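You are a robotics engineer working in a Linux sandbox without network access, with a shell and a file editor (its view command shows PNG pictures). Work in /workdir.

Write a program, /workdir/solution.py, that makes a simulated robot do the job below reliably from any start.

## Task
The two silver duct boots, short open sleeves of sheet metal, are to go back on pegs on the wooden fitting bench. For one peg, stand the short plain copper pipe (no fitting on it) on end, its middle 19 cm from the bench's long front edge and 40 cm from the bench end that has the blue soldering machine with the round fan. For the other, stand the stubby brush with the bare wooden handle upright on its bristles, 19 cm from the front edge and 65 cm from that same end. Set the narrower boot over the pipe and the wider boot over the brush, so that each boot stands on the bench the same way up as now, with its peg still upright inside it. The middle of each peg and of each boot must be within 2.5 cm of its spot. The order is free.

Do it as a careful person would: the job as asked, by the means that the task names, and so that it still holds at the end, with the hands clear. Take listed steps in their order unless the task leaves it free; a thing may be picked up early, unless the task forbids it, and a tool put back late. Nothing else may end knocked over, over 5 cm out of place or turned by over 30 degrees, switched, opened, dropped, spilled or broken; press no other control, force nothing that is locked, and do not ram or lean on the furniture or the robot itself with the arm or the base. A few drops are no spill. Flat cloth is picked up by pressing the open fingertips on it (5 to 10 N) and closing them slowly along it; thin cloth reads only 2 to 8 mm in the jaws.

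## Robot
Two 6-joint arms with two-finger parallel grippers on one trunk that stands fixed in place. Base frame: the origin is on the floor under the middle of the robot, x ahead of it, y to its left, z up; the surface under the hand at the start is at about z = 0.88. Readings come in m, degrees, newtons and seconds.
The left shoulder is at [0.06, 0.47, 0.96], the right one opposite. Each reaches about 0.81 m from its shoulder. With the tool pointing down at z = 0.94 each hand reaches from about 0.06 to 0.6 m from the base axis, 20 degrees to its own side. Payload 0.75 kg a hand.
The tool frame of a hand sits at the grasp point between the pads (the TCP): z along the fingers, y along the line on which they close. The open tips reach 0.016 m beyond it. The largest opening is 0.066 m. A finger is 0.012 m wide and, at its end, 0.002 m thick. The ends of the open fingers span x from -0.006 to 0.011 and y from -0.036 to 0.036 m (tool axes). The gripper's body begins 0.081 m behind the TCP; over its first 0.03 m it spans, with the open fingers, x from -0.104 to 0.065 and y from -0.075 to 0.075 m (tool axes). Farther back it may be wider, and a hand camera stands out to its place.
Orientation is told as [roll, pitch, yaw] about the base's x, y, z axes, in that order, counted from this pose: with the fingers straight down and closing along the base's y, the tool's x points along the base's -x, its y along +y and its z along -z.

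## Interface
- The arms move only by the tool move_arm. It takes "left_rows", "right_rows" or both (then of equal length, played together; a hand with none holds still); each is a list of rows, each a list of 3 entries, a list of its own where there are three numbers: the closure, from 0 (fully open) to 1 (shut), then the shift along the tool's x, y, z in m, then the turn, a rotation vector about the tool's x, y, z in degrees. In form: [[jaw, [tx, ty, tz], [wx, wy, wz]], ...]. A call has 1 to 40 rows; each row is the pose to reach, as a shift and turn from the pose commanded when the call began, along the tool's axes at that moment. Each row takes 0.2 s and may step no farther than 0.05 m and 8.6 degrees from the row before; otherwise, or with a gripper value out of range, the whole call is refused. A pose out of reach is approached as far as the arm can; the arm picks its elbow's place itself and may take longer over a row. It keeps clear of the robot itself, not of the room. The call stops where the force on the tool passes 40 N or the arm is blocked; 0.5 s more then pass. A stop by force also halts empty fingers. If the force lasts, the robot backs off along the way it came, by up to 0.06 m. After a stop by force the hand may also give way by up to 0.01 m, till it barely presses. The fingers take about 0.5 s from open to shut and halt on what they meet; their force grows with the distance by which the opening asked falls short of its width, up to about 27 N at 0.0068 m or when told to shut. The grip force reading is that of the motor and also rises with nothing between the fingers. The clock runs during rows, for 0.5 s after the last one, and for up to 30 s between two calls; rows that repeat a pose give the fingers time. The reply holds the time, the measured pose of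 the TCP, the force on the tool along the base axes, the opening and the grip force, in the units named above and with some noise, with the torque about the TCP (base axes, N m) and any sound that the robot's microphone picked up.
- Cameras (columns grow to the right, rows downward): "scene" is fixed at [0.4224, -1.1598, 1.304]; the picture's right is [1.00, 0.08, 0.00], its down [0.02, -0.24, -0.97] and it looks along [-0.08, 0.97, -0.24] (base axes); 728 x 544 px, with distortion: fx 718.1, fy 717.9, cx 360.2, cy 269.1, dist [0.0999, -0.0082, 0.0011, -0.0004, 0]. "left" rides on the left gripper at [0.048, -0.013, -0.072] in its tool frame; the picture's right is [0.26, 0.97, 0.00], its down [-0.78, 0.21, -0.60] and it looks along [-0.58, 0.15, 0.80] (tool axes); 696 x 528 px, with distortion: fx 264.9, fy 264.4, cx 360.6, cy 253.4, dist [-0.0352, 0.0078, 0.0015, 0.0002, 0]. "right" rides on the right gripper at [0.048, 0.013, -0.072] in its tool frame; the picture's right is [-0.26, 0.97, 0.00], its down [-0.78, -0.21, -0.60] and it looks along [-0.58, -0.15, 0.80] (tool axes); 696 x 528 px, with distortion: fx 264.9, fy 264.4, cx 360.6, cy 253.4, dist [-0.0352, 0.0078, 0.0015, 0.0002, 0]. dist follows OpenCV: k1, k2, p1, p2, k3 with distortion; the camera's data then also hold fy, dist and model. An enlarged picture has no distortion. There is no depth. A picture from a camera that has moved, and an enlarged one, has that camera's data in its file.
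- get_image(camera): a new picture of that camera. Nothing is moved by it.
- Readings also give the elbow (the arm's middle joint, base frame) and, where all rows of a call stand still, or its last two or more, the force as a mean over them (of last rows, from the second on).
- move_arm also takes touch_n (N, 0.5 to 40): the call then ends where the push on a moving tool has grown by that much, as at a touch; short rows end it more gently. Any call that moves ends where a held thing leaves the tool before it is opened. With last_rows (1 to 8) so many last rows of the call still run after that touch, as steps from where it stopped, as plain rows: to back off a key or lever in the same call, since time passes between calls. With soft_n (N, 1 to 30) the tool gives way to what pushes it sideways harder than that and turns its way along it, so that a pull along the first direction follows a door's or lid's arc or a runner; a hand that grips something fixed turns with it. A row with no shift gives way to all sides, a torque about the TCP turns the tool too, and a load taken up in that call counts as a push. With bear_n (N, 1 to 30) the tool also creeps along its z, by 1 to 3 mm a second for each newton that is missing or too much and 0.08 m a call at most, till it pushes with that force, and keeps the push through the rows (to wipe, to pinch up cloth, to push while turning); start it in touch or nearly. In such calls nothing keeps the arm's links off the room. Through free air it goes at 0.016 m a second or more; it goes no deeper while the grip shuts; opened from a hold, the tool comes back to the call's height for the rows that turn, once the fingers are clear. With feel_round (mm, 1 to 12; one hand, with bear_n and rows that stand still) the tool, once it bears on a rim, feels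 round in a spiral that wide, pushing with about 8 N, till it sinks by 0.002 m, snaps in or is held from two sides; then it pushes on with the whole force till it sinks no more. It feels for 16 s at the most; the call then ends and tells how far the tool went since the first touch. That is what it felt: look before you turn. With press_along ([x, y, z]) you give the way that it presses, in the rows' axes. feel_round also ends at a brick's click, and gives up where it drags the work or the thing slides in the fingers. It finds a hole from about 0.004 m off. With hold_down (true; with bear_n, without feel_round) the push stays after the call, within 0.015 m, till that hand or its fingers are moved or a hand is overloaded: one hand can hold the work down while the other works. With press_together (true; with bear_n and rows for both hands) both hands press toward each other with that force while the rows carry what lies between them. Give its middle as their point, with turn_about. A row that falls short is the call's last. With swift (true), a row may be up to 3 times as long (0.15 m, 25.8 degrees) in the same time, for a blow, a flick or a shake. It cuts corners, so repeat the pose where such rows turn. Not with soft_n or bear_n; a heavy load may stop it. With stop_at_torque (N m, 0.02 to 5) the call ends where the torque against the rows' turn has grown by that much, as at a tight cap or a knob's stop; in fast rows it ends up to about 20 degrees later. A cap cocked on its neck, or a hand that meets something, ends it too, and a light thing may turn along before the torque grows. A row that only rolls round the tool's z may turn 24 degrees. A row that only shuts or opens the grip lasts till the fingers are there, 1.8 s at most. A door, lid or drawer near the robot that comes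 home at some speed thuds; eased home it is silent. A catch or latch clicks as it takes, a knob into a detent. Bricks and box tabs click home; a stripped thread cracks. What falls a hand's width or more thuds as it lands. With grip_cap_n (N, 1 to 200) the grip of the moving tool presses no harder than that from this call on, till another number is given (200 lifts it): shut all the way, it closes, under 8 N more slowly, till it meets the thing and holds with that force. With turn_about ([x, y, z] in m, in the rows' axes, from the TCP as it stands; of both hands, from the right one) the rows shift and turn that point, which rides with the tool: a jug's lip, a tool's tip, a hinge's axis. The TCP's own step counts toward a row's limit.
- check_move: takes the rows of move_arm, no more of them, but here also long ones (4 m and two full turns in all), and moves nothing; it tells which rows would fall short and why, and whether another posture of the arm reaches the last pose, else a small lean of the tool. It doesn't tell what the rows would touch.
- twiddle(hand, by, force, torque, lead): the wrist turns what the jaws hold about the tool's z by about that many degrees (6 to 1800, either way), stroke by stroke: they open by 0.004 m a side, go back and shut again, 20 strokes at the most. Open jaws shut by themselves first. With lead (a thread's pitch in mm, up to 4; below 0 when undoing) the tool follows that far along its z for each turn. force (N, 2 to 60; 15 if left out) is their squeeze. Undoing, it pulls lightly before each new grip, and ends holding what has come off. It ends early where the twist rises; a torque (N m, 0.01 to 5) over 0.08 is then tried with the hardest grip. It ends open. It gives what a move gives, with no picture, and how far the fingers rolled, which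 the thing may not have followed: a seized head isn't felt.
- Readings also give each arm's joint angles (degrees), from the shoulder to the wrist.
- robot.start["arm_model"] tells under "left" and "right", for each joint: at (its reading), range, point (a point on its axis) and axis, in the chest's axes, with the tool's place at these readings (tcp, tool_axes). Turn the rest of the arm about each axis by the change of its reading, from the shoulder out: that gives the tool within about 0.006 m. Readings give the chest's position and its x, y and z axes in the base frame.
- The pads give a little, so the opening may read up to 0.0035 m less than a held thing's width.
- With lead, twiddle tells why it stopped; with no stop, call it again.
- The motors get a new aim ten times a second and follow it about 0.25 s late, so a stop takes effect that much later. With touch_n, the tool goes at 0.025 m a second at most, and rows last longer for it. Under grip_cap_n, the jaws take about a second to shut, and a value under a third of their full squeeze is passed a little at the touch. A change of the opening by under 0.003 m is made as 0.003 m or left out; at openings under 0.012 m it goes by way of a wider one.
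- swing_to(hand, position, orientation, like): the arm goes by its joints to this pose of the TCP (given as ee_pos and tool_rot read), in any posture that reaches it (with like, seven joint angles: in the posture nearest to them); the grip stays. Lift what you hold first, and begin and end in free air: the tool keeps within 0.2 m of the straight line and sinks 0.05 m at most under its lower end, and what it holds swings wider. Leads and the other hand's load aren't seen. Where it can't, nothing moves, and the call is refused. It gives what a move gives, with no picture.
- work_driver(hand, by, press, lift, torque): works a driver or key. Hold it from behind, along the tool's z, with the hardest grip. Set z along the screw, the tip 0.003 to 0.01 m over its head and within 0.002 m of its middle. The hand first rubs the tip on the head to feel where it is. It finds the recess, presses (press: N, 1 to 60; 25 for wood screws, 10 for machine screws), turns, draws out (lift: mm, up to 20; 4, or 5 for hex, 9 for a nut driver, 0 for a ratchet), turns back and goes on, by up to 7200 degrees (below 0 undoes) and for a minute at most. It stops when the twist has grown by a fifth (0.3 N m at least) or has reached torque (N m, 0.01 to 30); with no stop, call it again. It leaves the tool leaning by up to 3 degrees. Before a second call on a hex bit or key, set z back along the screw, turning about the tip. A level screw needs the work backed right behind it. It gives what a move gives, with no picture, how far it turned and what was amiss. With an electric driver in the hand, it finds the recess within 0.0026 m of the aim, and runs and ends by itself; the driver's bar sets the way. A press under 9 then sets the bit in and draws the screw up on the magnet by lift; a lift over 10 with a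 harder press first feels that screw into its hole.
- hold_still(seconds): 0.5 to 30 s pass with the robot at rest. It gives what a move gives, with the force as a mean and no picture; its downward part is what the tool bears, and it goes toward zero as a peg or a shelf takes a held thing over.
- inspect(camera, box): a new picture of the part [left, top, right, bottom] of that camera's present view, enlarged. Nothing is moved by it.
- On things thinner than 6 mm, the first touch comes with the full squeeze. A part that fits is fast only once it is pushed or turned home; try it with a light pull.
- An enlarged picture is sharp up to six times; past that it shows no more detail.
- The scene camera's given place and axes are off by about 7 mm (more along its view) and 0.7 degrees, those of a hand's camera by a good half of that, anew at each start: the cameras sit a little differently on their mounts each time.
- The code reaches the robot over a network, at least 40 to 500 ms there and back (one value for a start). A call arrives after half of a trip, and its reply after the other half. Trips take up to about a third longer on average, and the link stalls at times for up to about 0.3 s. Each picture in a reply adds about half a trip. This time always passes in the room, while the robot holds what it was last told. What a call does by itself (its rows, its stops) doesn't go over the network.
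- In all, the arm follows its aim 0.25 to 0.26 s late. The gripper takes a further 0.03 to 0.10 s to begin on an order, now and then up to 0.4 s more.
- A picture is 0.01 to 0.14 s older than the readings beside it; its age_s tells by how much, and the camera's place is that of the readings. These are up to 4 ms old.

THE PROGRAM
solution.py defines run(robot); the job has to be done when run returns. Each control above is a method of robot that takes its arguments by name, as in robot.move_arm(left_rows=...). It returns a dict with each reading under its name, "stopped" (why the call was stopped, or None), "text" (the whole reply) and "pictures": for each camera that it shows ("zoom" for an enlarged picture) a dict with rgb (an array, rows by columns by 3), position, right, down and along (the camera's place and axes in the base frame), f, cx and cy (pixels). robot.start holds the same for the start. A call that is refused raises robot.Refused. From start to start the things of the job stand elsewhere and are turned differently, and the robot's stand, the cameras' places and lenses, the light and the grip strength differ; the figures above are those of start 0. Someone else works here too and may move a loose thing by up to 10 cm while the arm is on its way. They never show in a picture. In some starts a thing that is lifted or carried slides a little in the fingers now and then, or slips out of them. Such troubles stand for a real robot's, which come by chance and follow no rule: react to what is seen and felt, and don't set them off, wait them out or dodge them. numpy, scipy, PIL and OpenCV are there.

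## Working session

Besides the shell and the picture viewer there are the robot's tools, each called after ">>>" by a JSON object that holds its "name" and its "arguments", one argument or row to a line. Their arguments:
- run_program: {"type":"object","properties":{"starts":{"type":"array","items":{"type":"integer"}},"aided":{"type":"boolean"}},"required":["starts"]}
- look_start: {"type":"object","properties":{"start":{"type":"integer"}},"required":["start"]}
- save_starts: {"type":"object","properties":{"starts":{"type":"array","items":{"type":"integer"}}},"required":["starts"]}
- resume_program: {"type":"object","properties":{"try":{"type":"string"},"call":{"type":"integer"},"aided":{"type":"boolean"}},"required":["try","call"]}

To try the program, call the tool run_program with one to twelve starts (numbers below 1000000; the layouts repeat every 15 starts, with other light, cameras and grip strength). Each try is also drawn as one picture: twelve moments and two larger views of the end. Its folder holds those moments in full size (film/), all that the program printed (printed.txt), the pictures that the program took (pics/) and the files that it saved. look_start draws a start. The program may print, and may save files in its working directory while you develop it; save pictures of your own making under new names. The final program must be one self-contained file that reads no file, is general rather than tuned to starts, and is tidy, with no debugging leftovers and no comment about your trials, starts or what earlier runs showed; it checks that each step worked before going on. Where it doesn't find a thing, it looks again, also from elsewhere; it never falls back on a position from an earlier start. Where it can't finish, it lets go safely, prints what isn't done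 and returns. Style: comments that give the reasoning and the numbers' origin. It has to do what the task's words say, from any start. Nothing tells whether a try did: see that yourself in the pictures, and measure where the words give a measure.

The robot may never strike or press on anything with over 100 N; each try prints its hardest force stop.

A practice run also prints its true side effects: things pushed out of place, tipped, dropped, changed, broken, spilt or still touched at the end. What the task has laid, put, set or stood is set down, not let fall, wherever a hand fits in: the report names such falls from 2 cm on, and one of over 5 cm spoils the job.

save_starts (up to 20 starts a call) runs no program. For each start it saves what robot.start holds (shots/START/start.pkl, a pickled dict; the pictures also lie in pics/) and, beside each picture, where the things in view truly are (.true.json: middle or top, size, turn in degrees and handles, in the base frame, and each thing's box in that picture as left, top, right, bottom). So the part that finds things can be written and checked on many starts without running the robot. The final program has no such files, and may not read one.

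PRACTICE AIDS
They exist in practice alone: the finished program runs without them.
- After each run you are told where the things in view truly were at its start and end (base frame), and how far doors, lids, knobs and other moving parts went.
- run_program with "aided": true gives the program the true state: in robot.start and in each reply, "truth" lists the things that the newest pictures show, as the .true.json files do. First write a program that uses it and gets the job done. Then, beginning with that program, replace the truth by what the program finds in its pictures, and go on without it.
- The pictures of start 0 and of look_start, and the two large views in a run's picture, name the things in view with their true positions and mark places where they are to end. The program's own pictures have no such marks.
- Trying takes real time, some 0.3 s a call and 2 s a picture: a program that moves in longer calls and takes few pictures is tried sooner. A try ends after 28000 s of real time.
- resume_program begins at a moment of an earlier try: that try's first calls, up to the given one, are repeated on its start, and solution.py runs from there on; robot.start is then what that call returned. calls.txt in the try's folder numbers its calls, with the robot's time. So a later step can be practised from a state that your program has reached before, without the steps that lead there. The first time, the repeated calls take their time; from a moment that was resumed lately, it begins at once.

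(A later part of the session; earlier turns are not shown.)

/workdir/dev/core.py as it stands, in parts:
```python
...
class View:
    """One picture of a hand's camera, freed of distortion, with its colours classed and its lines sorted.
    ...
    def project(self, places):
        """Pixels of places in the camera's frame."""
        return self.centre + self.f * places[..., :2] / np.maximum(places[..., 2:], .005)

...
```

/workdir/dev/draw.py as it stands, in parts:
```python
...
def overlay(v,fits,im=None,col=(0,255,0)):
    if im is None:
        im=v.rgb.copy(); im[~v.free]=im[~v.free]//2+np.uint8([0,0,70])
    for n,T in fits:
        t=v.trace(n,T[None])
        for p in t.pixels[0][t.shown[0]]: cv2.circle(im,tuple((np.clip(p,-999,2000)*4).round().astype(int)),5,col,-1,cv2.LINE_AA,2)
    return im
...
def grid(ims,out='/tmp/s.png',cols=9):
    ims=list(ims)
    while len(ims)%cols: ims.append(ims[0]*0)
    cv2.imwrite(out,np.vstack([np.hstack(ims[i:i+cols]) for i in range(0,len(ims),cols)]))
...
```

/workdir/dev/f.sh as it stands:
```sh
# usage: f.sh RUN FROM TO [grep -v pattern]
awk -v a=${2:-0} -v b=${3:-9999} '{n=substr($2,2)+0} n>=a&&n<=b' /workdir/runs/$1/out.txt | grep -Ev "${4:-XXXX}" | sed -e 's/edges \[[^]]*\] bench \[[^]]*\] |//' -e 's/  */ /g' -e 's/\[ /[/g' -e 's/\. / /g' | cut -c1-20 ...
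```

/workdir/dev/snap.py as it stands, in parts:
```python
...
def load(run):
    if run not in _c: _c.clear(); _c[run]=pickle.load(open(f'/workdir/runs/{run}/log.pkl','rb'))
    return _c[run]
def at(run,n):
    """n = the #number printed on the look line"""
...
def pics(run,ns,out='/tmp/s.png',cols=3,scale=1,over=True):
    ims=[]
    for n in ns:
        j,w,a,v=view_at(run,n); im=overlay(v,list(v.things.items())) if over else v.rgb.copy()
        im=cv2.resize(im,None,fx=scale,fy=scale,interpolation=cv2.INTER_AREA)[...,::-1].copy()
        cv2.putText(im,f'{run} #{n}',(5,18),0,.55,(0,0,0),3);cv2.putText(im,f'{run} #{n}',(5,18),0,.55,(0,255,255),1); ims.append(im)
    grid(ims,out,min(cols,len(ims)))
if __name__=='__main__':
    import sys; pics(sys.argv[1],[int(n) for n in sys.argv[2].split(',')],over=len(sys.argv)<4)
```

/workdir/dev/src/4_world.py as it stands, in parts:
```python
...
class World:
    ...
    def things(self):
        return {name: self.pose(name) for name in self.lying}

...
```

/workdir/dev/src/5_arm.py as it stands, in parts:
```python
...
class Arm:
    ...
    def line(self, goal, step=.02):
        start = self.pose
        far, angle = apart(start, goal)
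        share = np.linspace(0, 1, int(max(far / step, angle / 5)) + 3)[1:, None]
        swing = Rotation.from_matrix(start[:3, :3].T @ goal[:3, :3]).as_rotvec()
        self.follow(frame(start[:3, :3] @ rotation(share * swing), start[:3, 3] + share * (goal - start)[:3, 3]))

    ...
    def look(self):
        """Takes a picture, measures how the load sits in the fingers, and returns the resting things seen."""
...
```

View /workdir/runs/008_start9/film.png

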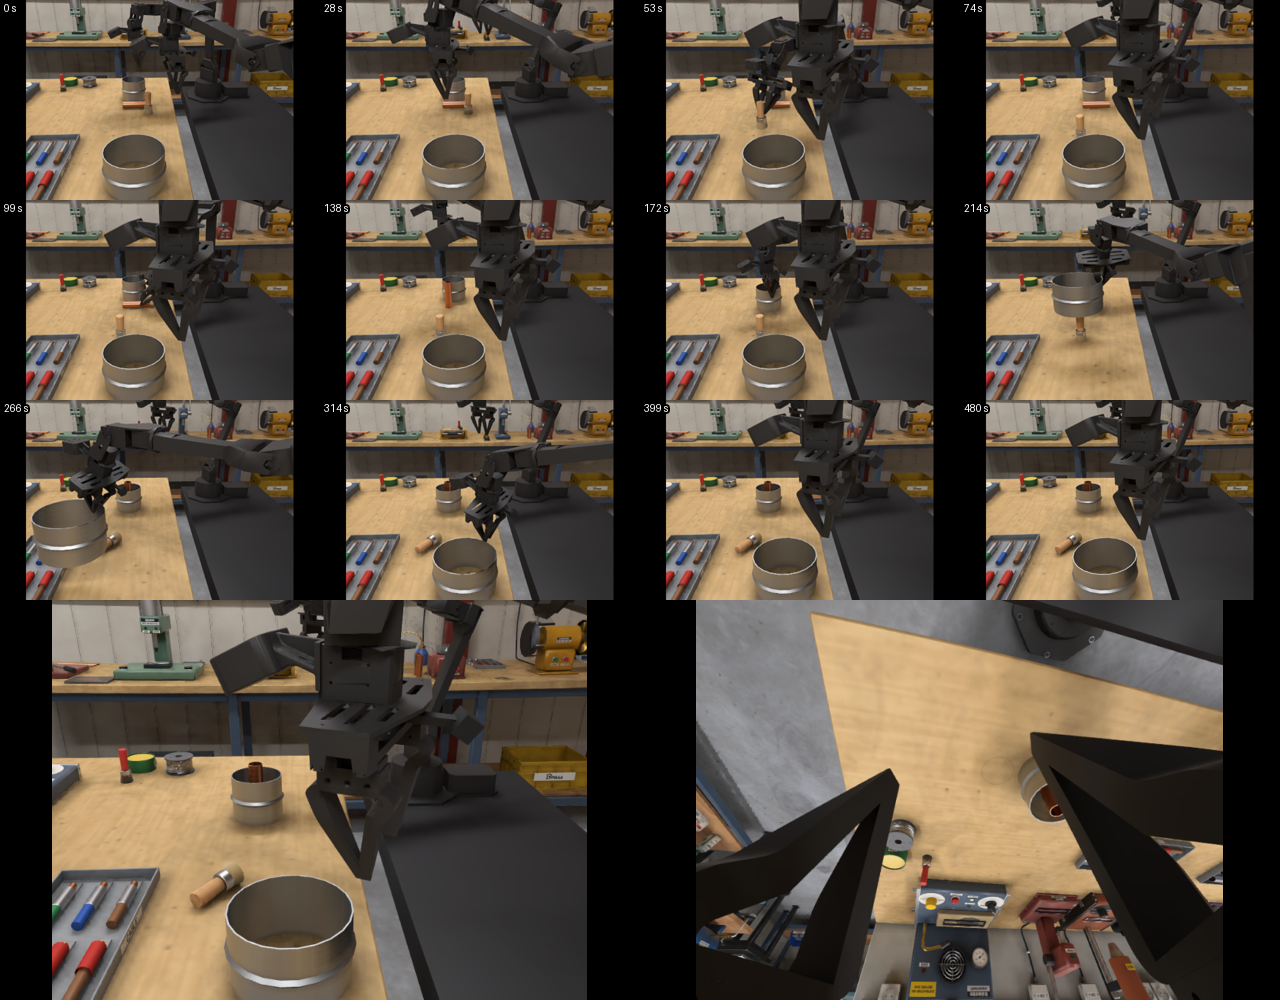

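```bash
cd /workdir; tail -qn1 runs/008_start*/out.txt; n=$(grep -n "PLAN wide" runs/008_start9/out.txt | head -1 | cut -d'#' -f2 | cut -d' ' -f1); sh dev/f.sh 008_start9 $n $((n+38)) | cut -c1-170
```

```text
 270.1 #143 END cpu 34 MB 247
 258.5 #143 END cpu 35 MB 248
 291.9 #152 END cpu 38 MB 246
 270.7 #148 END cpu 34 MB 247
 337.6 #196 END cpu 42 MB 250
 479.6 #251 END cpu 91 MB 250
 183.9 #100 fit narrow n=1 m0.43 q0.63 s0.99 t0.91/0.91 tilt1 [444 -237 919.]
 183.9 #100 fit pipe n=1 m0.38 q0.59 s0.99 t0.81/0.81 tilt1 [441 -244 940.]
 183.9 #100 fit brush n=1 m0.21 q0.41 s0.99 t0.89/0.83 tilt1 [460 15 917.]
 183.9 #100 look r cam [390 -239 1223.] brush [457.9 12.3] e[13.9 -6.7 -0 ] t0/0 | narrow [443.6 -236.8] e[23.6 95.2 -0.5] t0/0 | pipe [443.5 -244.7] e[6.5 -10.7 -0.5] t0
 183.9 #100 PLAN wide -> wide [455 12 879.] cost 0.9 left open 0.03 q [47 -2 118 -2 34 3.] lean 30
 183.9 #100 STEP park
 188.1 #101 mv r 12 [300 -421 1161.] err [-0.4 -0.8 1.6] 0.6 F [11 3 12.] w 0.0657
 191.4 #102 mv l 13 [311 205 1042.] err [-1.3 2.1 -3.9] 0.6 F [2 -0 7.] w 0.066
 191.4 #103 fit wide n=1 m0.36 q0.58 s0.91 t0.90/0.90 tilt1 [405 212 930.]
 191.4 #103 fit brush n=1 m0.18 q0.39 s0.99 t0.89/0.75 tilt1 [458 9 922.]
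 191.4 #103 look l cam [258 261 1078.] brush [455.4 13.6] e[11.4 -5.4 0.2] t0/0 | wide [401.6 217.4] e[12.6 -1.6 -0.3] t0/0 |
 193.8 #104 mv l 4 [327 185 994.] err [-2.8 1.9 -4.4] 0.5 F [2 1 6.] w 0.066
 194.9 #105 mv l 2 [327 184 995.] err [-2.7 1.4 -3.5] 0.9 F [-7 9 -5.] w 0.066
 195.9 #106 mv l 2 [328 182 997.] err [-1.8 -0.7 -1.8] 0.4 F [-3 2 -4.] w 0.066
 195.9 #107 fit wide n=1 m0.25 q0.51 s0.68 t0.86/0.86 tilt1 [401 217 927.]
 195.9 #107 fit brush n=1 m0.15 q0.35 s0.99 t0.89/0.76 tilt0 [456 10 922.]
 195.9 #107 look l cam [272 237 1035.] brush [454.5 14 ] e[10.5 -5 0.2] t0/0 | wide [400.5 217.9] e[11.5 -1.1 -0.3] t0/0 |
 198.1 #108 jaw 0.03 0.03
 199.6 #109 mv l 4 [339 174 970.] err [-0.2 1.4 -2.6] 0.4 F [-0 -2 7.] w 0.03
 201.1 #110 mv l 4 [346 168 958.] err [0.9 0.8 -1.8] 0.4 F [-9 9 -1.] w 0.03
 202.3 #111 jaw 0 0.0083
 202.3 #111 STEP set_down
 205.2 #112 mv l 11 [345 168 1059.] err [-1.8 0.8 -8.8] 1.1 F [0 -0 -11.] w 0.0083
 205.2 #113 fit wide n=1 m0.14 q0.47 s0.29 t0.73/0.73 tilt2 [399 220 1025.]
 205.2 #113 fit wide n=400 m0.15 q0.48 s0.30 t0.73/0.73 tilt1 [400 221 1025.]
 205.2 #113 fit brush n=1 m0.15 q0.39 s0.58 t0.78/0.65 tilt0 [456 11 920.]
 205.2 #113 fit narrow n=1 m0.14 q0.46 s0.29 t0.55/0.55 tilt1 [440 -231 924.]
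 205.2 #113 look l cam [290 222 1099.] brush [454.6 13.7] e[10.6 -5.3 0.3] t0/0 | narrow [441.5 -235 ] e[21.5 97 -0.2] t0/0 | HELD wide e[10.7 0.8 101.6] t2/0 tilt 1.9
 209.2 #114 mv l 10 [383 -6 1070.] err [2.2 0.5 3.8] 0.5 F [-14 21 -13.] w 0.0083
 210.3 #115 mv l 2 [381 -8 1070.] err [-0.4 -1.7 4.3] 0.2 F [8 -10 5.] w 0.0083
 211.4 #116 mv l 2 [381 -8 1057.] err [-0 -1.9 -8.4] 0.4 F [14 -19 6.] w 0.0083
 212.4 #117 mv l 2 [381 -6 1060.] err [-0.1 -0.4 -5.8] 0.6 F [-4 4 -12.] w 0.0083
 212.4 #118 fit wide n=1 m0.18 q0.55 s0.29 t0.69/0.69 tilt2 [456 14 1031.]
 212.4 #118 fit wide n=400 m0.21 q0.64 s0.26 t0.73/0.73 tilt2 [456 15 1031.]
 212.4 #118 look l cam [357 67 1102.] HELD wide e[63 -203.7 106.8] t2/0 tilt 1.5
 214.3 #119 mv l 2 [379 -8 1072.] err [-2.4 0.9 6 ] 0.5 F [-12 15 -9.] w 0.0083
 215.6 #120 mv l 2 [382 -10 1066.] err [-0.1 -0.7 0.6] 0.2 F [-15 19 -11.] w 0.0083
 217.2 #121 mv l 5 [383 -10 1020.] err [1.6 -1 -5.3] 0.7 F [12 -19 4.] w 0.0083
 218.3 #122 mv l 2 [382 -9 1020.] err [0.7 0.6 -6 ] 0.5 F [17 -20 4.] w 0.0083
 219.5 #123 mv l 2 [382 -8 1025.] err [0.2 0.9 -0.5] 0.2 F [-1 2 -10.] w 0.0083
 219.5 #124 fit wide n=1 m0.23 q0.67 s0.25 t0.73/0.73 tilt0 [455 11 995.]
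 219.5 #124 fit wide n=400 m0.22 q0.66 s0.24 t0.73/0.73 tilt0 [455 10 995.]
 219.5 #124 look l cam [362 65 1065.] HELD wide e[65.8 -207.5 70.6] t0/0 tilt 0.2
 222.2 #125 mv l 6 [382 -7 977.] err [-0.5 0.8 8.1] 0.8 F [2 -3 5.] w 0.0083
 223.3 #126 mv l 2 [383 -10 969.] err [0.2 -2.1 0.3] 0.4 F [-12 18 -5.] w 0.0083
 223.3 #127 fit wide n=1 m0.14 q0.51 s0.22 t0.63/0.63 tilt0 [456 10 939.]
 223.3 #127 fit wide n=400 m0.17 q0.56 s0.21 t0.59/0.59 tilt0 [456 9 939.]
 223.3 #127 look l cam [363 64 1009.] HELD wide e[67.8 -209.8 13.7] t0/0 tilt 0.4
 223.3 #127 STEP touch_down
 225.5 #128 mv l 4 [382 -8 960.] err [0.1 -1.2 0.1] 0.4 F [7 -12 8.] w 0.0083
 226.7 #129 mv l 2 [382 -8 960.] err [0 -1.1 3 ] 0.5 F [8 -9 7.] w 0.0083
 227.8 #130 mv l 2 [382 -8 960.] err [-0.1 -1.1 3.1] 0.5 F [7 -11 13.] w 0.0083
 228.8 #131 mv l 2 [382 -8 960.] err [-0.3 -1 3 ] 0.5 F [-2 -0 7.] w 0.0083
 229.9 #132 mv l 2 [382 -7 960.] err [-0.4 -0.8 3.2] 0.4 F [2 -3 10.] w 0.0083
 231.0 #133 mv l 2 [382 -7 960.] err [-0.4 -0.8 3 ] 0.4 F [2 -7 13.] w 0.0083
 232.0 #134 mv l 2 [382 -7 960.] err [-0.4 -0.7 3 ] 0.4 F [3 -6 15.] w 0.0083
 233.1 #135 mv l 2 [382 -7 961.] err [-0.4 -0.7 3.1] 0.4 F [-4 1 10.] w 0.0083
 234.2 #136 mv l 2 [382 -7 961.] err [-0.6 -0.4 3 ] 0.3 F [-8 5 10.] w 0.0083
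 234.2 #136 PRINT Trouble: the wider boot does not come down on the bench
 234.2 #136 STEP recover
 234.2 #136 STEP set_down
 236.9 #137 mv l 10 [387 -5 1043.] err [5.5 1.9 -22.6] 3.1 F [-15 20 -12.] w 0.0083
 236.9 #138 fit wide n=1 m0.23 q0.65 s0.27 t0.73/0.73 tilt1 [461 13 1013.]
 236.9 #138 fit wide n=400 m0.21 q0.59 s0.28 t0.73/0.73 tilt1 [461 12 1012.]
 236.9 #138 look l cam [368 67 1088.] HELD wide e[70.9 -205.7 88.8] t1/0 tilt 1.2
```

```bash
cd /workdir; sh dev/f.sh 008_start9 139 215 ' fit ' | cut -c1-190 | awk 'NR<75'
```

```text
 239.0 #139 mv l 3 [381 6 1047.] err [1.5 -3.5 -17.7] 2.2 F [-5 3 -10.] w 0.0083
 240.5 #140 mv l 3 [381 9 1064.] err [1.4 -0.5 -0.2] 0.4 F [11 -16 2.] w 0.0083
 240.5 #141 look l cam [379 84 1106.] HELD wide e[68.5 -207.9 108.8] t1/0 tilt 0.6
 243.1 #142 mv l 5 [381 12 1025.] err [1.3 2.7 -0 ] 0.3 F [18 -20 4.] w 0.0083
 243.1 #143 look l cam [377 87 1067.] HELD wide e[67.4 -204.3 69 ] t0/0 tilt 0.3
 245.8 #144 mv l 6 [378 9 981.] err [-2.2 -0.6 11.1] 1.1 F [3 -3 4.] w 0.0083
 246.9 #145 mv l 2 [379 8 970.] err [-1.6 -2.1 -0.8] 0.5 F [-12 14 -4.] w 0.0083
 246.9 #146 look l cam [375 83 1011.] HELD wide e[64.8 -209.5 13.8] t0/0 tilt 0.3
 246.9 #146 STEP touch_down
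 249.2 #147 mv l 4 [380 9 961.] err [-0.6 -0.7 0.1] 0.3 F [5 -7 10.] w 0.0083
 250.3 #148 mv l 2 [380 10 961.] err [-0.1 -0.6 2.9] 0.6 F [9 -11 14.] w 0.0083
 251.4 #149 mv l 2 [381 10 961.] err [0.4 -0.6 3.1] 0.2 F [-14 16 0.] w 0.0083
 252.4 #150 mv l 2 [381 9 961.] err [0.7 -0.7 2.9] 0.4 F [9 -11 16.] w 0.0083
 253.5 #151 mv l 2 [381 9 961.] err [0.6 -0.7 3.1] 0.7 F [10 -11 17.] w 0.0083
 254.6 #152 mv l 2 [381 9 961.] err [0.7 -0.9 3 ] 0.5 F [-12 16 3.] w 0.0083
 255.6 #153 mv l 2 [381 9 961.] err [0.7 -0.8 3 ] 0.5 F [10 -11 19.] w 0.0083
 256.8 #154 mv l 2 [380 10 961.] err [0 -0.4 3 ] 0.6 F [-3 3 12.] w 0.0083
 257.9 #155 mv l 2 [380 10 961.] err [-0.2 -0.5 3 ] 0.3 F [-10 12 11.] w 0.0079
 257.9 #155 PRINT Trouble: the wider boot does not come down on the bench
 257.9 #155 STEP set_down
 260.5 #156 mv l 10 [381 10 1045.] err [0.6 -0.1 -21.7] 2.6 F [-16 20 -12.] w 0.0079
 260.5 #157 look l cam [379 83 1090.] HELD wide e[67 -210.9 88.3] t1/0 tilt 1.2
 264.9 #158 mv l 14 [486 169 1045.] err [0.1 -4.9 -21.7] 2.5 F [20 -15 4.] w 0.0079
 266.2 #159 mv l 3 [486 174 1069.] err [0.6 -0.3 2.3] 0.5 F [0 -2 -10.] w 0.0079
 266.2 #160 look l cam [427 218 1111.] narrow [440.1 -235.4] e[20.1 96.6 0.4] t0/0 | HELD wide e[146 12 111.2] t1/0 tilt 0.5 MISSING brush
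 270.1 #161 mv l 5 [486 178 1033.] err [0.4 3 4.6] 0.3 F [9 -8 4.] w 0.0079
 271.2 #162 mv l 2 [487 178 1031.] err [1.1 2.5 2.6] 0.7 F [7 -3 4.] w 0.0079
 271.2 #163 look l cam [426 222 1073.] narrow [439.7 -235.3] e[19.7 96.7 0.4] t0/0 | HELD wide e[145.8 15.2 71.3] t1/0 tilt 0.5 MISSING brush
 275.2 #164 mv l 6 [485 175 979.] err [-0.6 -0.4 5.2] 0.6 F [3 -2 5.] w 0.0079
 276.3 #165 mv l 2 [485 174 975.] err [-0.2 -1.1 1.2] 0.5 F [1 -1 6.] w 0.0076
 276.3 #166 look l cam [424 220 1018.] HELD wide e[147 10.9 19.6] t2/0 tilt 2.3 MISSING brush
 279.3 #167 mv l 2 [484 175 974.] err [0.9 -1.5 0.5] 0.6 F [-14 9 -4.] w 0.0073
 279.3 #167 STEP touch_down
 280.8 #168 mv l 4 [485 175 967.] err [1.6 -1.2 3.6] 0.8 F [2 -0 10.] w 0.0073
 281.8 #169 mv l 2 [483 176 965.] err [-0 -0.1 0.4] 0.3 F [3 -2 9.] w 0.0069
 282.9 #170 mv l 2 [483 177 963.] err [-0.3 0.6 1.4] 0.2 F [-1 0 12.] w 0.0069
 284.0 #171 mv l 2 [484 177 963.] err [0.2 0.2 2.9] 0.4 F [-2 1 15.] w 0.0069
 285.0 #172 mv l 2 [484 176 963.] err [0.7 -0.4 2.9] 0.6 F [-2 2 18.] w 0.0073
 286.1 #173 mv l 2 [484 176 963.] err [0.8 -0.4 2.9] 0.6 F [-8 5 14.] w 0.0073
 287.2 #174 mv l 2 [484 176 963.] err [0.4 -0.4 3 ] 0.5 F [-12 6 12.] w 0.0069
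 288.2 #175 mv l 2 [484 176 963.] err [0.4 -0.4 2.9] 0.6 F [4 -1 21.] w 0.0069
 288.2 #176 look l cam [425 222 1007.] HELD wide e[152.1 8.9 16.6] t11/0 tilt 10.8 MISSING brush
 288.2 #176 PRINT Trouble: the wider boot does not stand straight
 288.2 #176 STEP set_down
 291.7 #177 mv l 4 [481 176 973.] err [-3.1 0.3 -17.8] 2.5 F [-10 8 -8.] w 0.0066
 291.7 #178 look l cam [424 221 1020.] HELD wide e[149 8.8 19 ] t9/0 tilt 9.2 MISSING brush
 296.2 #179 mv l 10 [319 185 996.] err [1 0.3 -7.3] 1.2 F [12 -11 0.] w 0.0063
 297.3 #180 mv l 2 [318 184 1003.] err [-0.9 -0.4 -0.4] 0.3 F [11 -11 1.] w 0.0063
 297.3 #181 look l cam [271 226 1061.] HELD wide e[-15 15.7 43.6] t1/0 tilt 1.2 MISSING brush
 300.6 #182 mv l 4 [318 185 977.] err [-0.8 0.6 2.9] 0.7 F [1 -3 6.] w 0.0063
 300.6 #183 look l cam [270 226 1035.] narrow [439 -235.3] e[19 96.7 0.8] t0/0 | HELD wide e[-15.6 17.2 17.4] t0/0 tilt 0.4 MISSING brush
 300.6 #183 STEP touch_down
 304.1 #184 mv l 4 [317 185 964.] err [-0.4 0.4 -0.8] 0.1 F [2 -2 6.] w 0.0063
 305.2 #185 mv l 2 [317 186 960.] err [-1.1 1.3 -0.2] 0.1 F [1 -1 5.] w 0.0063
 306.2 #186 mv l 2 [318 185 957.] err [0.2 0.2 -0.1] 0.0 F [-5 7 3.] w 0.0063
 307.3 #187 mv l 2 [318 184 957.] err [0.3 0.1 3 ] 0.1 F [2 -1 15.] w 0.0063
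 308.3 #188 mv l 2 [319 183 957.] err [0.8 -0.9 2.8] 0.5 F [2 -1 21.] w 0.0063
 308.3 #189 look l cam [270 225 1017.] HELD wide e[-15.7 15.9 -2.3] t3/0 tilt 2.7 MISSING brush
 308.3 #189 STEP let_go
 311.6 #190 jaw 0.015 0.0155
 313.8 #191 mv l 8 [312 194 998.] err [0.8 1.6 -0.7] 0.4 F [1 1 -10.] w 0.0155
 315.1 #192 mv l 3 [312 193 1028.] err [0.2 -0.2 -2.8] 0.3 F [0 -1 -8.] w 0.0155
 315.1 #192 STEP survey
 317.8 #193 mv l 10 [374 236 1145.] err [1.1 1.3 4.1] 0.1 F [-14 10 -14.] w 0.066
 317.8 #194 look l cam [327 236 1216.] wide [372.2 235.6] e[-16.8 16.6 0.7] t0/0 | MISSING brush
 323.2 #195 mv l 13 [375 234 1140.] err [1.6 -0.9 -0.5] 0.3 F [14 -10 9.] w 0.066
 323.2 #196 look l cam [344 196 1213.] wide [370.9 237 ] e[-18.1 18 0.7] t0/0 | MISSING brush
 330.8 #197 mv l 26 [371 236 1141.] err [-2.2 1.6 0.4] 0.6 F [-4 3 -11.] w 0.066
 330.8 #198 look l cam [341 273 1213.] wide [369.3 234.8] e[-19.7 15.8 0.8] t0/0 | MISSING brush
 330.8 #198 STEP park
 335.7 #199 mv l 11 [298 421 1163.] err [-1.6 1.4 2.1] 0.8 F [11 -4 9.] w 0.066
 337.8 #200 mv r 7 [318 -403 1142.] err [-1.7 -3 0.9] 0.4 F [-2 -3 3.] w 0.0657
 337.8 #201 look r cam [268 -404 1214.] narrow [437.7 -236.3] e[17.7 95.7 1 ] t0/0 | MISSING brush
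 341.4 #202 mv r 8 [431 -301 1139.] err [0.6 -0.9 -1.6] 0.4 F [-20 -9 -16.] w 0.0657
```

```bash
cd /workdir/dev; python3 - <<'E'
from snap import *
ims=[]
for run,n in (('008_start9',157),('008_start9',19),('008_start0',None),('008_start5',None),('008_start8',None),('008_start4',None)):
    S=load(run)[2]; k=max(S) if n is None else min(S,key=lambda k:abs(k+1-n)); s=S[k]
    im=np.zeros(s['shown'].shape+(3,),np.uint8); im[s['shown']]=(0,0,255); im[s['wooden']]=(120,200,230)
    ims.append(cv2.resize(im[::-1,::-1],None,fx=5,fy=5,interpolation=0))
grid(ims,cols=2)
E
cd ..; for s in 8 13 4; do echo == $s; n=$(grep "PRINT" runs/008_start$s/out.txt | head -1 | cut -d'#' -f2 | cut -d' ' -f1); sh dev/f.sh 008_start$s $((n-9)) $((n+1)) 'fit (wide|narrow|pipe)' | cut -c1-150; done
```

```text
== 8
 263.8 #153 fit brush n=1 m0.23 q0.43 s0.99 t0.86/0.55 tilt0 [447 94 919.]
 263.8 #153 look l cam [393 159 1042.] brush [446.9 92.7] e[5.9 -11.3 -1.4] t0/0 | HELD wide e[1.5 -13.2 1.9] t1/4 tilt 0.8
 263.8 #153 STEP touch_down
 266.7 #154 mv l 5 [434 167 956.] err [-0.6 -0.6 1.1] 0.2 F [8 -6 16.] w 0.0063
 267.9 #155 mv l 2 [434 166 956.] err [-0.5 -1 2.9] 0.3 F [8 -8 20.] w 0.0063
 269.0 #156 mv l 2 [434 166 956.] err [-0.5 -0.9 3.1] 0.6 F [-7 3 14.] w 0.0063
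 270.1 #157 mv l 2 [435 166 956.] err [0.4 -0.8 3.1] 0.5 F [-17 11 8.] w 0.0063
 271.3 #158 mv l 2 [435 167 956.] err [0.5 -0.7 3.1] 0.4 F [-8 4 13.] w 0.0063
 272.4 #159 mv l 2 [435 167 956.] err [0.5 -0.4 3 ] 0.4 F [-11 5 14.] w 0.0059
 273.5 #160 mv l 2 [435 167 956.] err [0.5 -0.3 3 ] 0.4 F [1 -2 24.] w 0.0059
 274.7 #161 mv l 2 [435 167 956.] err [0.7 -0.5 2.9] 0.4 F [8 -8 32.] w 0.0063
 275.9 #162 mv l 2 [436 167 956.] err [0.8 -0.6 2.8] 0.7 F [4 -5 33.] w 0.0063
 275.9 #162 PRINT Trouble: the wider boot does not come down on the bench
 275.9 #162 STEP recover
 275.9 #162 STEP set_down
 278.6 #163 mv l 10 [439 166 1032.] err [3.5 -0.4 -28.7] 3.2 F [-19 15 -12.] w 0.0056
== 13
 50.0 #23 mv l 9 [450 72 989.] err [-0.5 -0 2.4] 0.6 F [14 -16 2.] w 0.0216
 51.1 #24 mv l 2 [451 73 990.] err [0.3 1.6 2.6] 0.3 F [-5 5 -5.] w 0.0216
 51.1 #25 fit brush n=1 m0.29 q0.56 s0.70 t0.88/0.53 tilt0 [452 73 968.]
 51.1 #25 fit brush n=400 m0.28 q0.54 s0.70 t0.88/0.53 tilt0 [452 73 968.]
 51.1 #25 look l cam [389 123 1026.] pipeL [410 -181.7] e[5 -1.7 -0.9] t90/90 | HELD brush e[5.4 0.4 1.8] t0/1 tilt 0.4
 53.8 #26 mv l 4 [450 72 966.] err [0.2 -0.3 8 ] 0.9 F [2 -2 7.] w 0.0216
 54.8 #27 mv l 2 [451 73 958.] err [0.9 0.9 -0.4] 0.4 F [-1 3 3.] w 0.0216
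 54.8 #28 fit brush n=1 m0.21 q0.47 s0.70 t0.88/0.51 tilt1 [452 74 936.]
 54.8 #28 fit brush n=400 m0.21 q0.47 s0.70 t0.88/0.51 tilt1 [452 74 936.]
 54.8 #28 look l cam [390 123 993.] pipeL [410 -181.9] e[5 -1.9 -1 ] t90/90 | HELD brush e[5.4 0.9 1.7] t1/1 tilt 0.7
 54.8 #28 STEP touch_down
 57.4 #29 mv l 4 [450 72 946.] err [-0.6 0.1 -1.9] 0.4 F [-4 3 5.] w 0.0216
 58.5 #30 mv l 2 [451 70 946.] err [0.1 -1.4 3 ] 0.4 F [2 -4 8.] w 0.0216
 59.6 #31 mv l 2 [452 70 946.] err [1 -1.8 3 ] 0.7 F [6 -8 14.] w 0.0216
 59.6 #32 fit brush n=1 m0.15 q0.41 s0.70 t0.88/0.49 tilt0 [452 70 925.]
 59.6 #32 fit brush n=400 m0.20 q0.45 s0.71 t0.88/0.58 tilt6 [455 69 922.]
 59.6 #32 look l cam [391 120 981.] HELD brush e[7.8 -0.4 -1.6] t6/1 tilt 6.3
 59.6 #32 PRINT Trouble: the brush does not stand straight
 59.6 #32 STEP recover
 59.6 #32 STEP set_down
 62.1 #33 mv l 5 [451 72 976.] err [-0.2 2.3 -14 ] 1.3 F [-1 -1 -8.] w 0.0213
== 4
 36.9 #14 look l cam [275 331 1213.] wide [308.4 291.6] e[4.4 -1.4 -0.2] t0/0 |
 36.9 #14 PLAN brush -> brush [392 65 880.] cost 0.5 left open 0.066 q [63 29 75 -2 46 4.] lean 30
 43.0 #15 mv l 23 [308 -11 1036.] err [3 -0.8 2.8] 0.9 F [-5 9 -1.] w 0.066
 43.0 #16 fit brush n=1 m0.27 q0.47 s0.99 t0.89/0.77 tilt1 [331 -66 921.]
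 43.0 #16 look l cam [271 58 1073.] brush [330.3 -59.9] e[0.3 -6.9 0.6] t0/0 | pipeL [353.4 -184.9] e[-1.6 -4.9 0.6] t90/90 |
 45.6 #17 mv l 4 [317 -39 988.] err [-0.3 -1.9 1.5] 0.4 F [-6 15 -3.] w 0.066
 45.6 #18 fit brush n=1 m0.25 q0.45 s0.99 t0.89/0.68 tilt1 [331 -62 923.]
 45.6 #18 look l cam [278 27 1024.] brush [330.1 -60 ] e[0.1 -7 0.4] t0/0 | pipeL [353.5 -184.7] e[-1.5 -4.7 0.4] t90/90 |
 47.7 #19 jaw 0.066 0.066
 49.2 #20 mv l 4 [324 -53 961.] err [-1 -2.3 0.9] 0.2 F [-8 16 -2.] w 0.066
 51.0 #21 mv l 5 [329 -60 950.] err [0.7 -3 3 ] 0.5 F [-7 13 1.] w 0.066
 52.1 #22 mv l 2 [330 -59 950.] err [1.9 -2.4 2.7] 0.4 F [3 -7 2.] w 0.066
 53.2 #23 mv l 2 [328 -55 940.] err [-0 2.4 -7 ] 0.5 F [8 -16 1.] w 0.066
 53.2 #23 PRINT Trouble: the fingers did not get round the brush
 53.2 #23 STEP recover
 55.6 #24 mv l 8 [316 -33 974.] err [-1.2 2.8 -9.9] 0.9 F [10 -19 -0.] w 0.066
```

View /tmp/s.png

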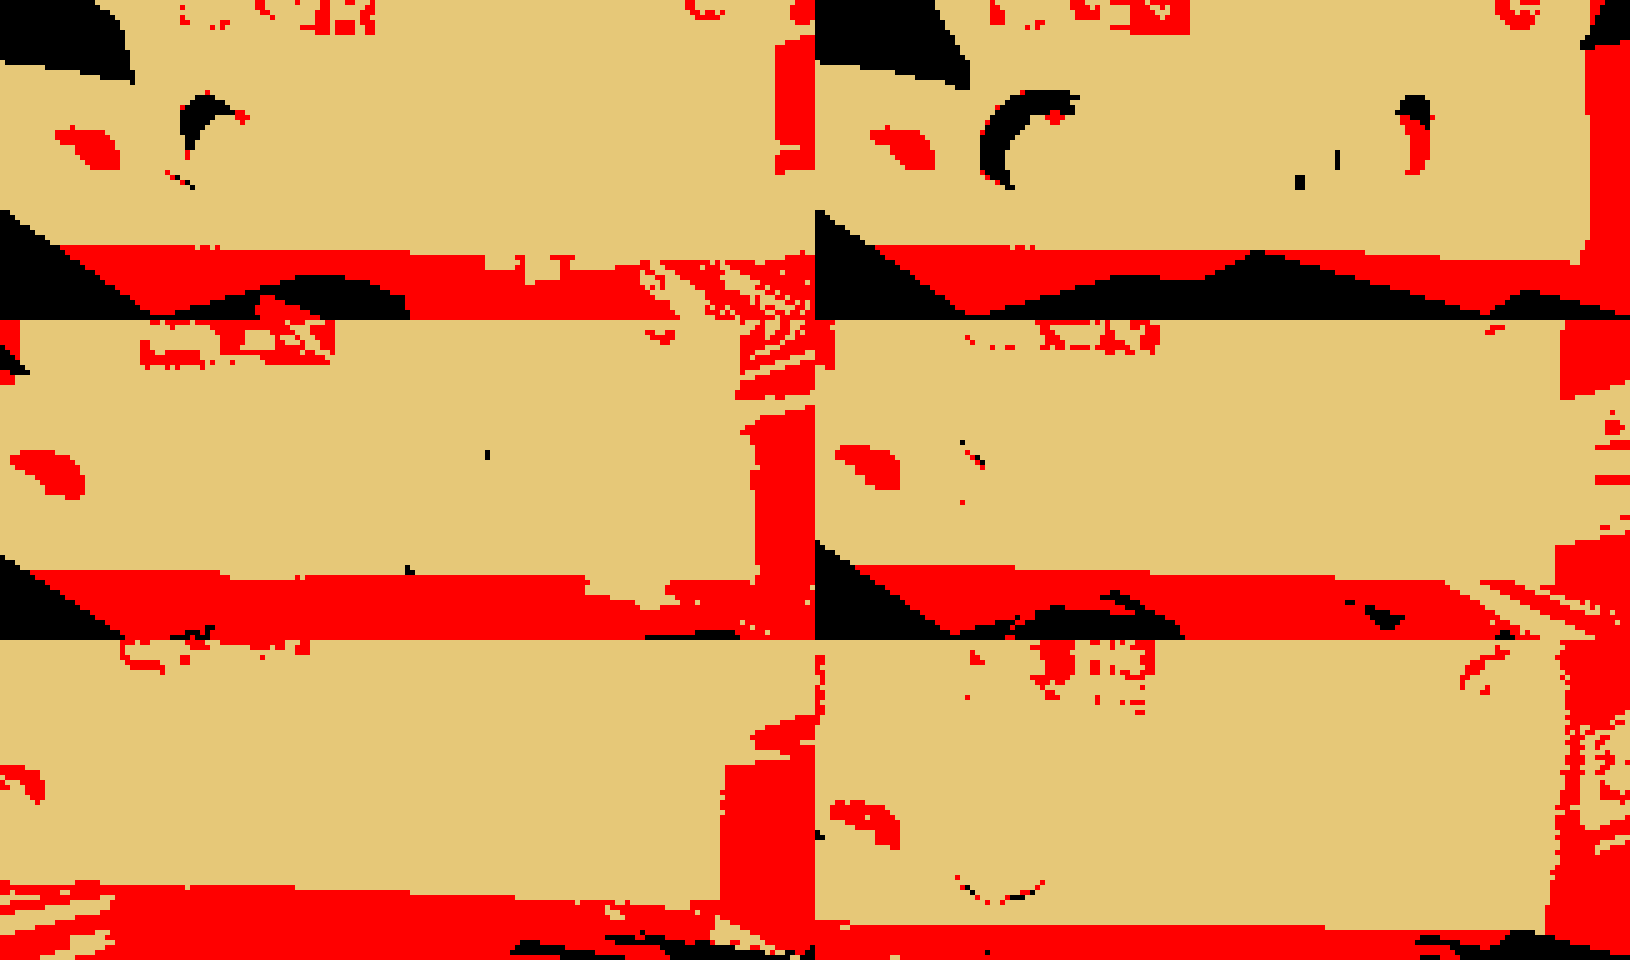

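```bash
cd /workdir; for s in 8 5; do echo == $s; grep " look " runs/008_start$s/out.txt | sed -e 's/  */ /g' -e 's/\[ /[/g' -e 's/\. / /g' -e 's/ t[0-9]*\/[0-9]*//g' -e 's/\(brush\|pipeL\|pipe\|narrow\|wide\) \[[^]]*\]/\1/g' | cut -d' ' -f3,5- | cut -c1-190 | head -n 19; done
```

```text
== 8
#3 r edges [0, 1] bench [-16.6 -478.4 879 -75.7] | cam [270 -402 1212.] pipeL e[23 31.3 -0.5] | MISSING narrow brush wide
#5 r edges [0, 2] bench [-546.3 -462.4 877.1 -59 ] | cam [381 -305 1213.] pipeL e[17.2 12.6 -2.4] | MISSING narrow brush wide
#7 r edges [1, 3] bench [243 -549.9 876.5 -46 ] | cam [280 -183 1203.] brush e[18.8 -16.4 -3 ] | narrow e[7.2 -21.6 -3.5] | pipeL e[14.5 -19.3 -3 ] | MISSING wide
#10 l edges [1, 3] bench [243.4 -549.7 875.3 -46.3] | cam [236 98 1209.] brush e[20.1 -15 -4.2] | pipeL e[15 -18.5 -4.2] | MISSING wide
#12 l edges [1, 3] bench [240.3 -548.4 876.9 -43.3] | cam [358 195 1197.] brush e[13.7 -14.9 -2.6] | wide e[12.8 -5.2 -3.1] |
#14 l edges [2, 3] bench [234.1 -550.7 877.9 -36.9] | cam [276 331 1210.] wide e[16.6 -10.2 -2.1] |
#16 l edges [3, 3] bench [234.7 -552.2 878 -35.7] | cam [327 77 1068.] brush e[5.3 -17.2 -1.5] | pipeL e[1.3 -18.9 -1.5] |
#18 l edges [3, 3] bench [234.5 -551.6 878.1 -35.3] | cam [339 49 1020.] brush e[4.7 -16.2 -1.4] | pipeL e[0.4 -18.1 -1.4] |
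#24 l edges [3, 3] bench [234.3 -552 878 -35.2] | cam [350 31 1018.] pipeL e[0.2 -18.4 -1.5] | HELD brush e[4.3 -14 -0.9] tilt 3.8
#27 l edges [3, 3] bench [234.3 -552.1 878 -34.9] | cam [402 157 1023.] pipeL e[-0.1 -18.4 -1.5] | HELD brush e[7.9 -13.9 -1 ] tilt 0.0
#30 l edges [3, 3] bench [234.3 -552.1 878 -34.9] | cam [403 155 993.] HELD brush e[6 -13.1 -0.9] tilt 2.0
#35 l edges [3, 3] bench [234.3 -552.1 878 -34.9] | cam [405 154 983.] HELD brush e[6.2 -11.5 1.2] tilt 1.2
#40 l edges [3, 3] bench [233.7 -551.6 877.6 -34.3] | cam [318 128 1193.] brush e[8.2 -15.3 -1.9] | pipeL e[-0.8 -17.6 -1.9] | wide e[14.1 -11.8 -2.4] |
#43 r edges [4, 3] bench [237.3 -549.8 876.8 -32.9] | cam [354 -148 1070.] narrow e[-2.2 -16.2 -3.2] | pipeL e[1.7 -14.4 -2.7] |
#47 r edges [4, 3] bench [237.7 -549.6 876.7 -32.7] | cam [384 -143 1021.] pipeL e[1.9 -14.1 -2.8] |
#53 r edges [4, 3] bench [237.7 -549.6 876.7 -32.7] | cam [404 -145 1004.] HELD pipe e[0.8 -12.6 -1.7] tilt 90.9
#57 r edges [4, 3] bench [237.1 -548.1 877.7 -32.1] | cam [380 -88 972.] narrow e[-3.2 -14.8 -2.3] | HELD pipe e[4.7 -10.2 0.6] tilt 0.4
#62 r edges [4, 3] bench [237.9 -547.6 876.6 -32.1] | cam [380 -94 945.] narrow e[-2.6 -14.3 -3.4] | HELD pipe e[2.6 -9.6 -0.1] tilt 1.3
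#71 r edges [4, 3] bench [238.4 -547.8 876.1 -32 ] | cam [382 -94 936.] narrow e[-2 -14.2 -3.9] | HELD pipe e[2.6 -10.2 -2.8] tilt 0.6
== 5
#3 r edges [1, 1] bench [243.2 -568.8 878 -45.4] | cam [272 -401 1210.] brush e[12.5 9.7 -1.5] | narrow e[0.5 4.8 -2 ] | pipeL e[8.7 7.5 -1.5] | MISSING wide
#5 r edges [1, 2] bench [228.9 -577.7 877.3 -13.8] | cam [380 -306 1214.] brush e[0.1 3.3 -2.2] | narrow e[-3.2 0.6 -2.7] | pipeL e[0.1 2 -2.2] | MISSING wide
#7 r edges [2, 3] bench [238.4 -580.1 877.3 -36.7] | cam [278 -179 1204.] brush e[6.4 -3.2 -2.2] | narrow e[-2.2 -4.6 -2.7] | pipeL e[5 -4.5 -2.2] | MISSING wide
#10 l edges [2, 3] bench [239.2 -582.6 877 -37.5] | cam [242 104 1204.] brush e[7.3 -6.4 -2.5] | pipeL e[5.6 -7.1 -2.5] | wide e[14.7 1.3 -3 ] |
#12 l edges [2, 3] bench [239.5 -582.8 876.7 -37.3] | cam [352 192 1201.] wide e[8.3 0.9 -3.3] |
#15 r edges [2, 3] bench [236.8 -584.7 876.8 -37.3] | cam [263 -217 1045.] brush e[5.1 -8.5 -2.7] | pipeL e[2.9 -9.4 -2.7] |
#17 r edges [2, 3] bench [235.6 -584.5 876.8 -37.5] | cam [291 -197 1000.] brush e[4.1 -9 -2.7] | pipeL e[1.4 -9.9 -2.7] |
#23 r edges [2, 3] bench [235.5 -584.3 876.9 -37.5] | cam [318 -183 1008.] pipeL e[1.1 -9.9 -2.6] | HELD brush e[1.9 -9.7 -2.6] tilt 1.3
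#26 r edges [2, 3] bench [234.5 -582.9 877.3 -36.5] | cam [410 -8 1016.] wide e[7.8 -2.2 -2.7] | HELD brush e[5.6 -8.5 -2.4] tilt 4.7
#31 r edges [2, 3] bench [234.5 -582.9 877.3 -36.5] | cam [407 -17 976.] HELD brush e[5.3 -8.4 -2.3] tilt 0.7
#36 r edges [2, 3] bench [234.5 -582.9 877.3 -36.5] | cam [409 -17 963.] HELD brush e[4.8 -8.3 -2.1] tilt 1.5
#42 l edges [2, 3] bench [234.1 -582.4 876.9 -36.2] | cam [336 125 1185.] brush e[6.6 -10.6 -2.6] | pipeL e[-0.7 -7.8 -2.6] | wide e[7.3 -2.6 -3.1] |
#45 r edges [2, 3] bench [235.2 -582.5 877.1 -35.8] | cam [352 -189 1070.] pipeL e[0 -8.6 -2.4] |
#49 r edges [2, 3] bench [235.4 -582 877.4 -35.7] | cam [381 -190 1021.] pipeL e[-0.6 -6.5 -2.1] |
#54 r edges [3, 4] bench [235.8 -582.8 877.1 -36.6] | cam [295 -204 1213.] brush e[8.7 -11.5 -2.4] | narrow e[-5.4 -8.8 -2.9] | pipeL e[-0.7 -7.1 -2.4] |
#56 r edges [3, 4] bench [236.2 -582.5 877.2 -36.5] | cam [395 -204 1071.] narrow e[-5.1 -8.7 -2.8] | pipeL e[-0 -6.9 -2.3] |
#59 r edges [3, 4] bench [236.5 -582.2 877.2 -36.5] | cam [369 -204 1022.] pipeL e[0.2 -6.9 -2.3] |
#65 r edges [3, 4] bench [236.5 -582.2 877.2 -36.5] | cam [351 -202 1013.] HELD pipe e[0.9 -7.1 -0.8] tilt 90.2
#68 r edges [3, 4] bench [236.5 -582.4 877.5 -36.5] | cam [396 -109 982.] narrow e[-4.9 -8.7 -2.5] | HELD pipe e[-0.7 -7.8 -0.9] tilt 1.0
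```

```bash
cd /workdir/dev; cat > t_edge.py <<'E'
from snap import *
import sys
def edge_pics(run,ns):
    ims=[]
    for n in ns:
        j,w,a,rep=at(run,n); got=[]; V=[]
        f=View.bench_edge
        def g(v,*k):
            r=f(v,*k); got.append(r); V.append(v); return r
        View.bench_edge=g; a.look(); View.bench_edge=f
        v=V[0]; im=overlay(v,list(v.things.items()))
        for r in got:
            if r is not None: p=v.project(r); cv2.line(im,*[tuple((x*4).round().astype(int)) for x in p],(255,0,0),1,cv2.LINE_AA,2)
        im=im[...,::-1].copy(); cv2.putText(im,f'{run} #{n}',(5,18),0,.55,(0,255,255),1); ims.append(im)
    return ims
if __name__=='__main__': grid(edge_pics(sys.argv[1],[int(x) for x in sys.argv[2].split(',')]),cols=3)
E
python3 t_edge.py 008_start8 3,5,7,10,14,43
```

```text
(no output)
```

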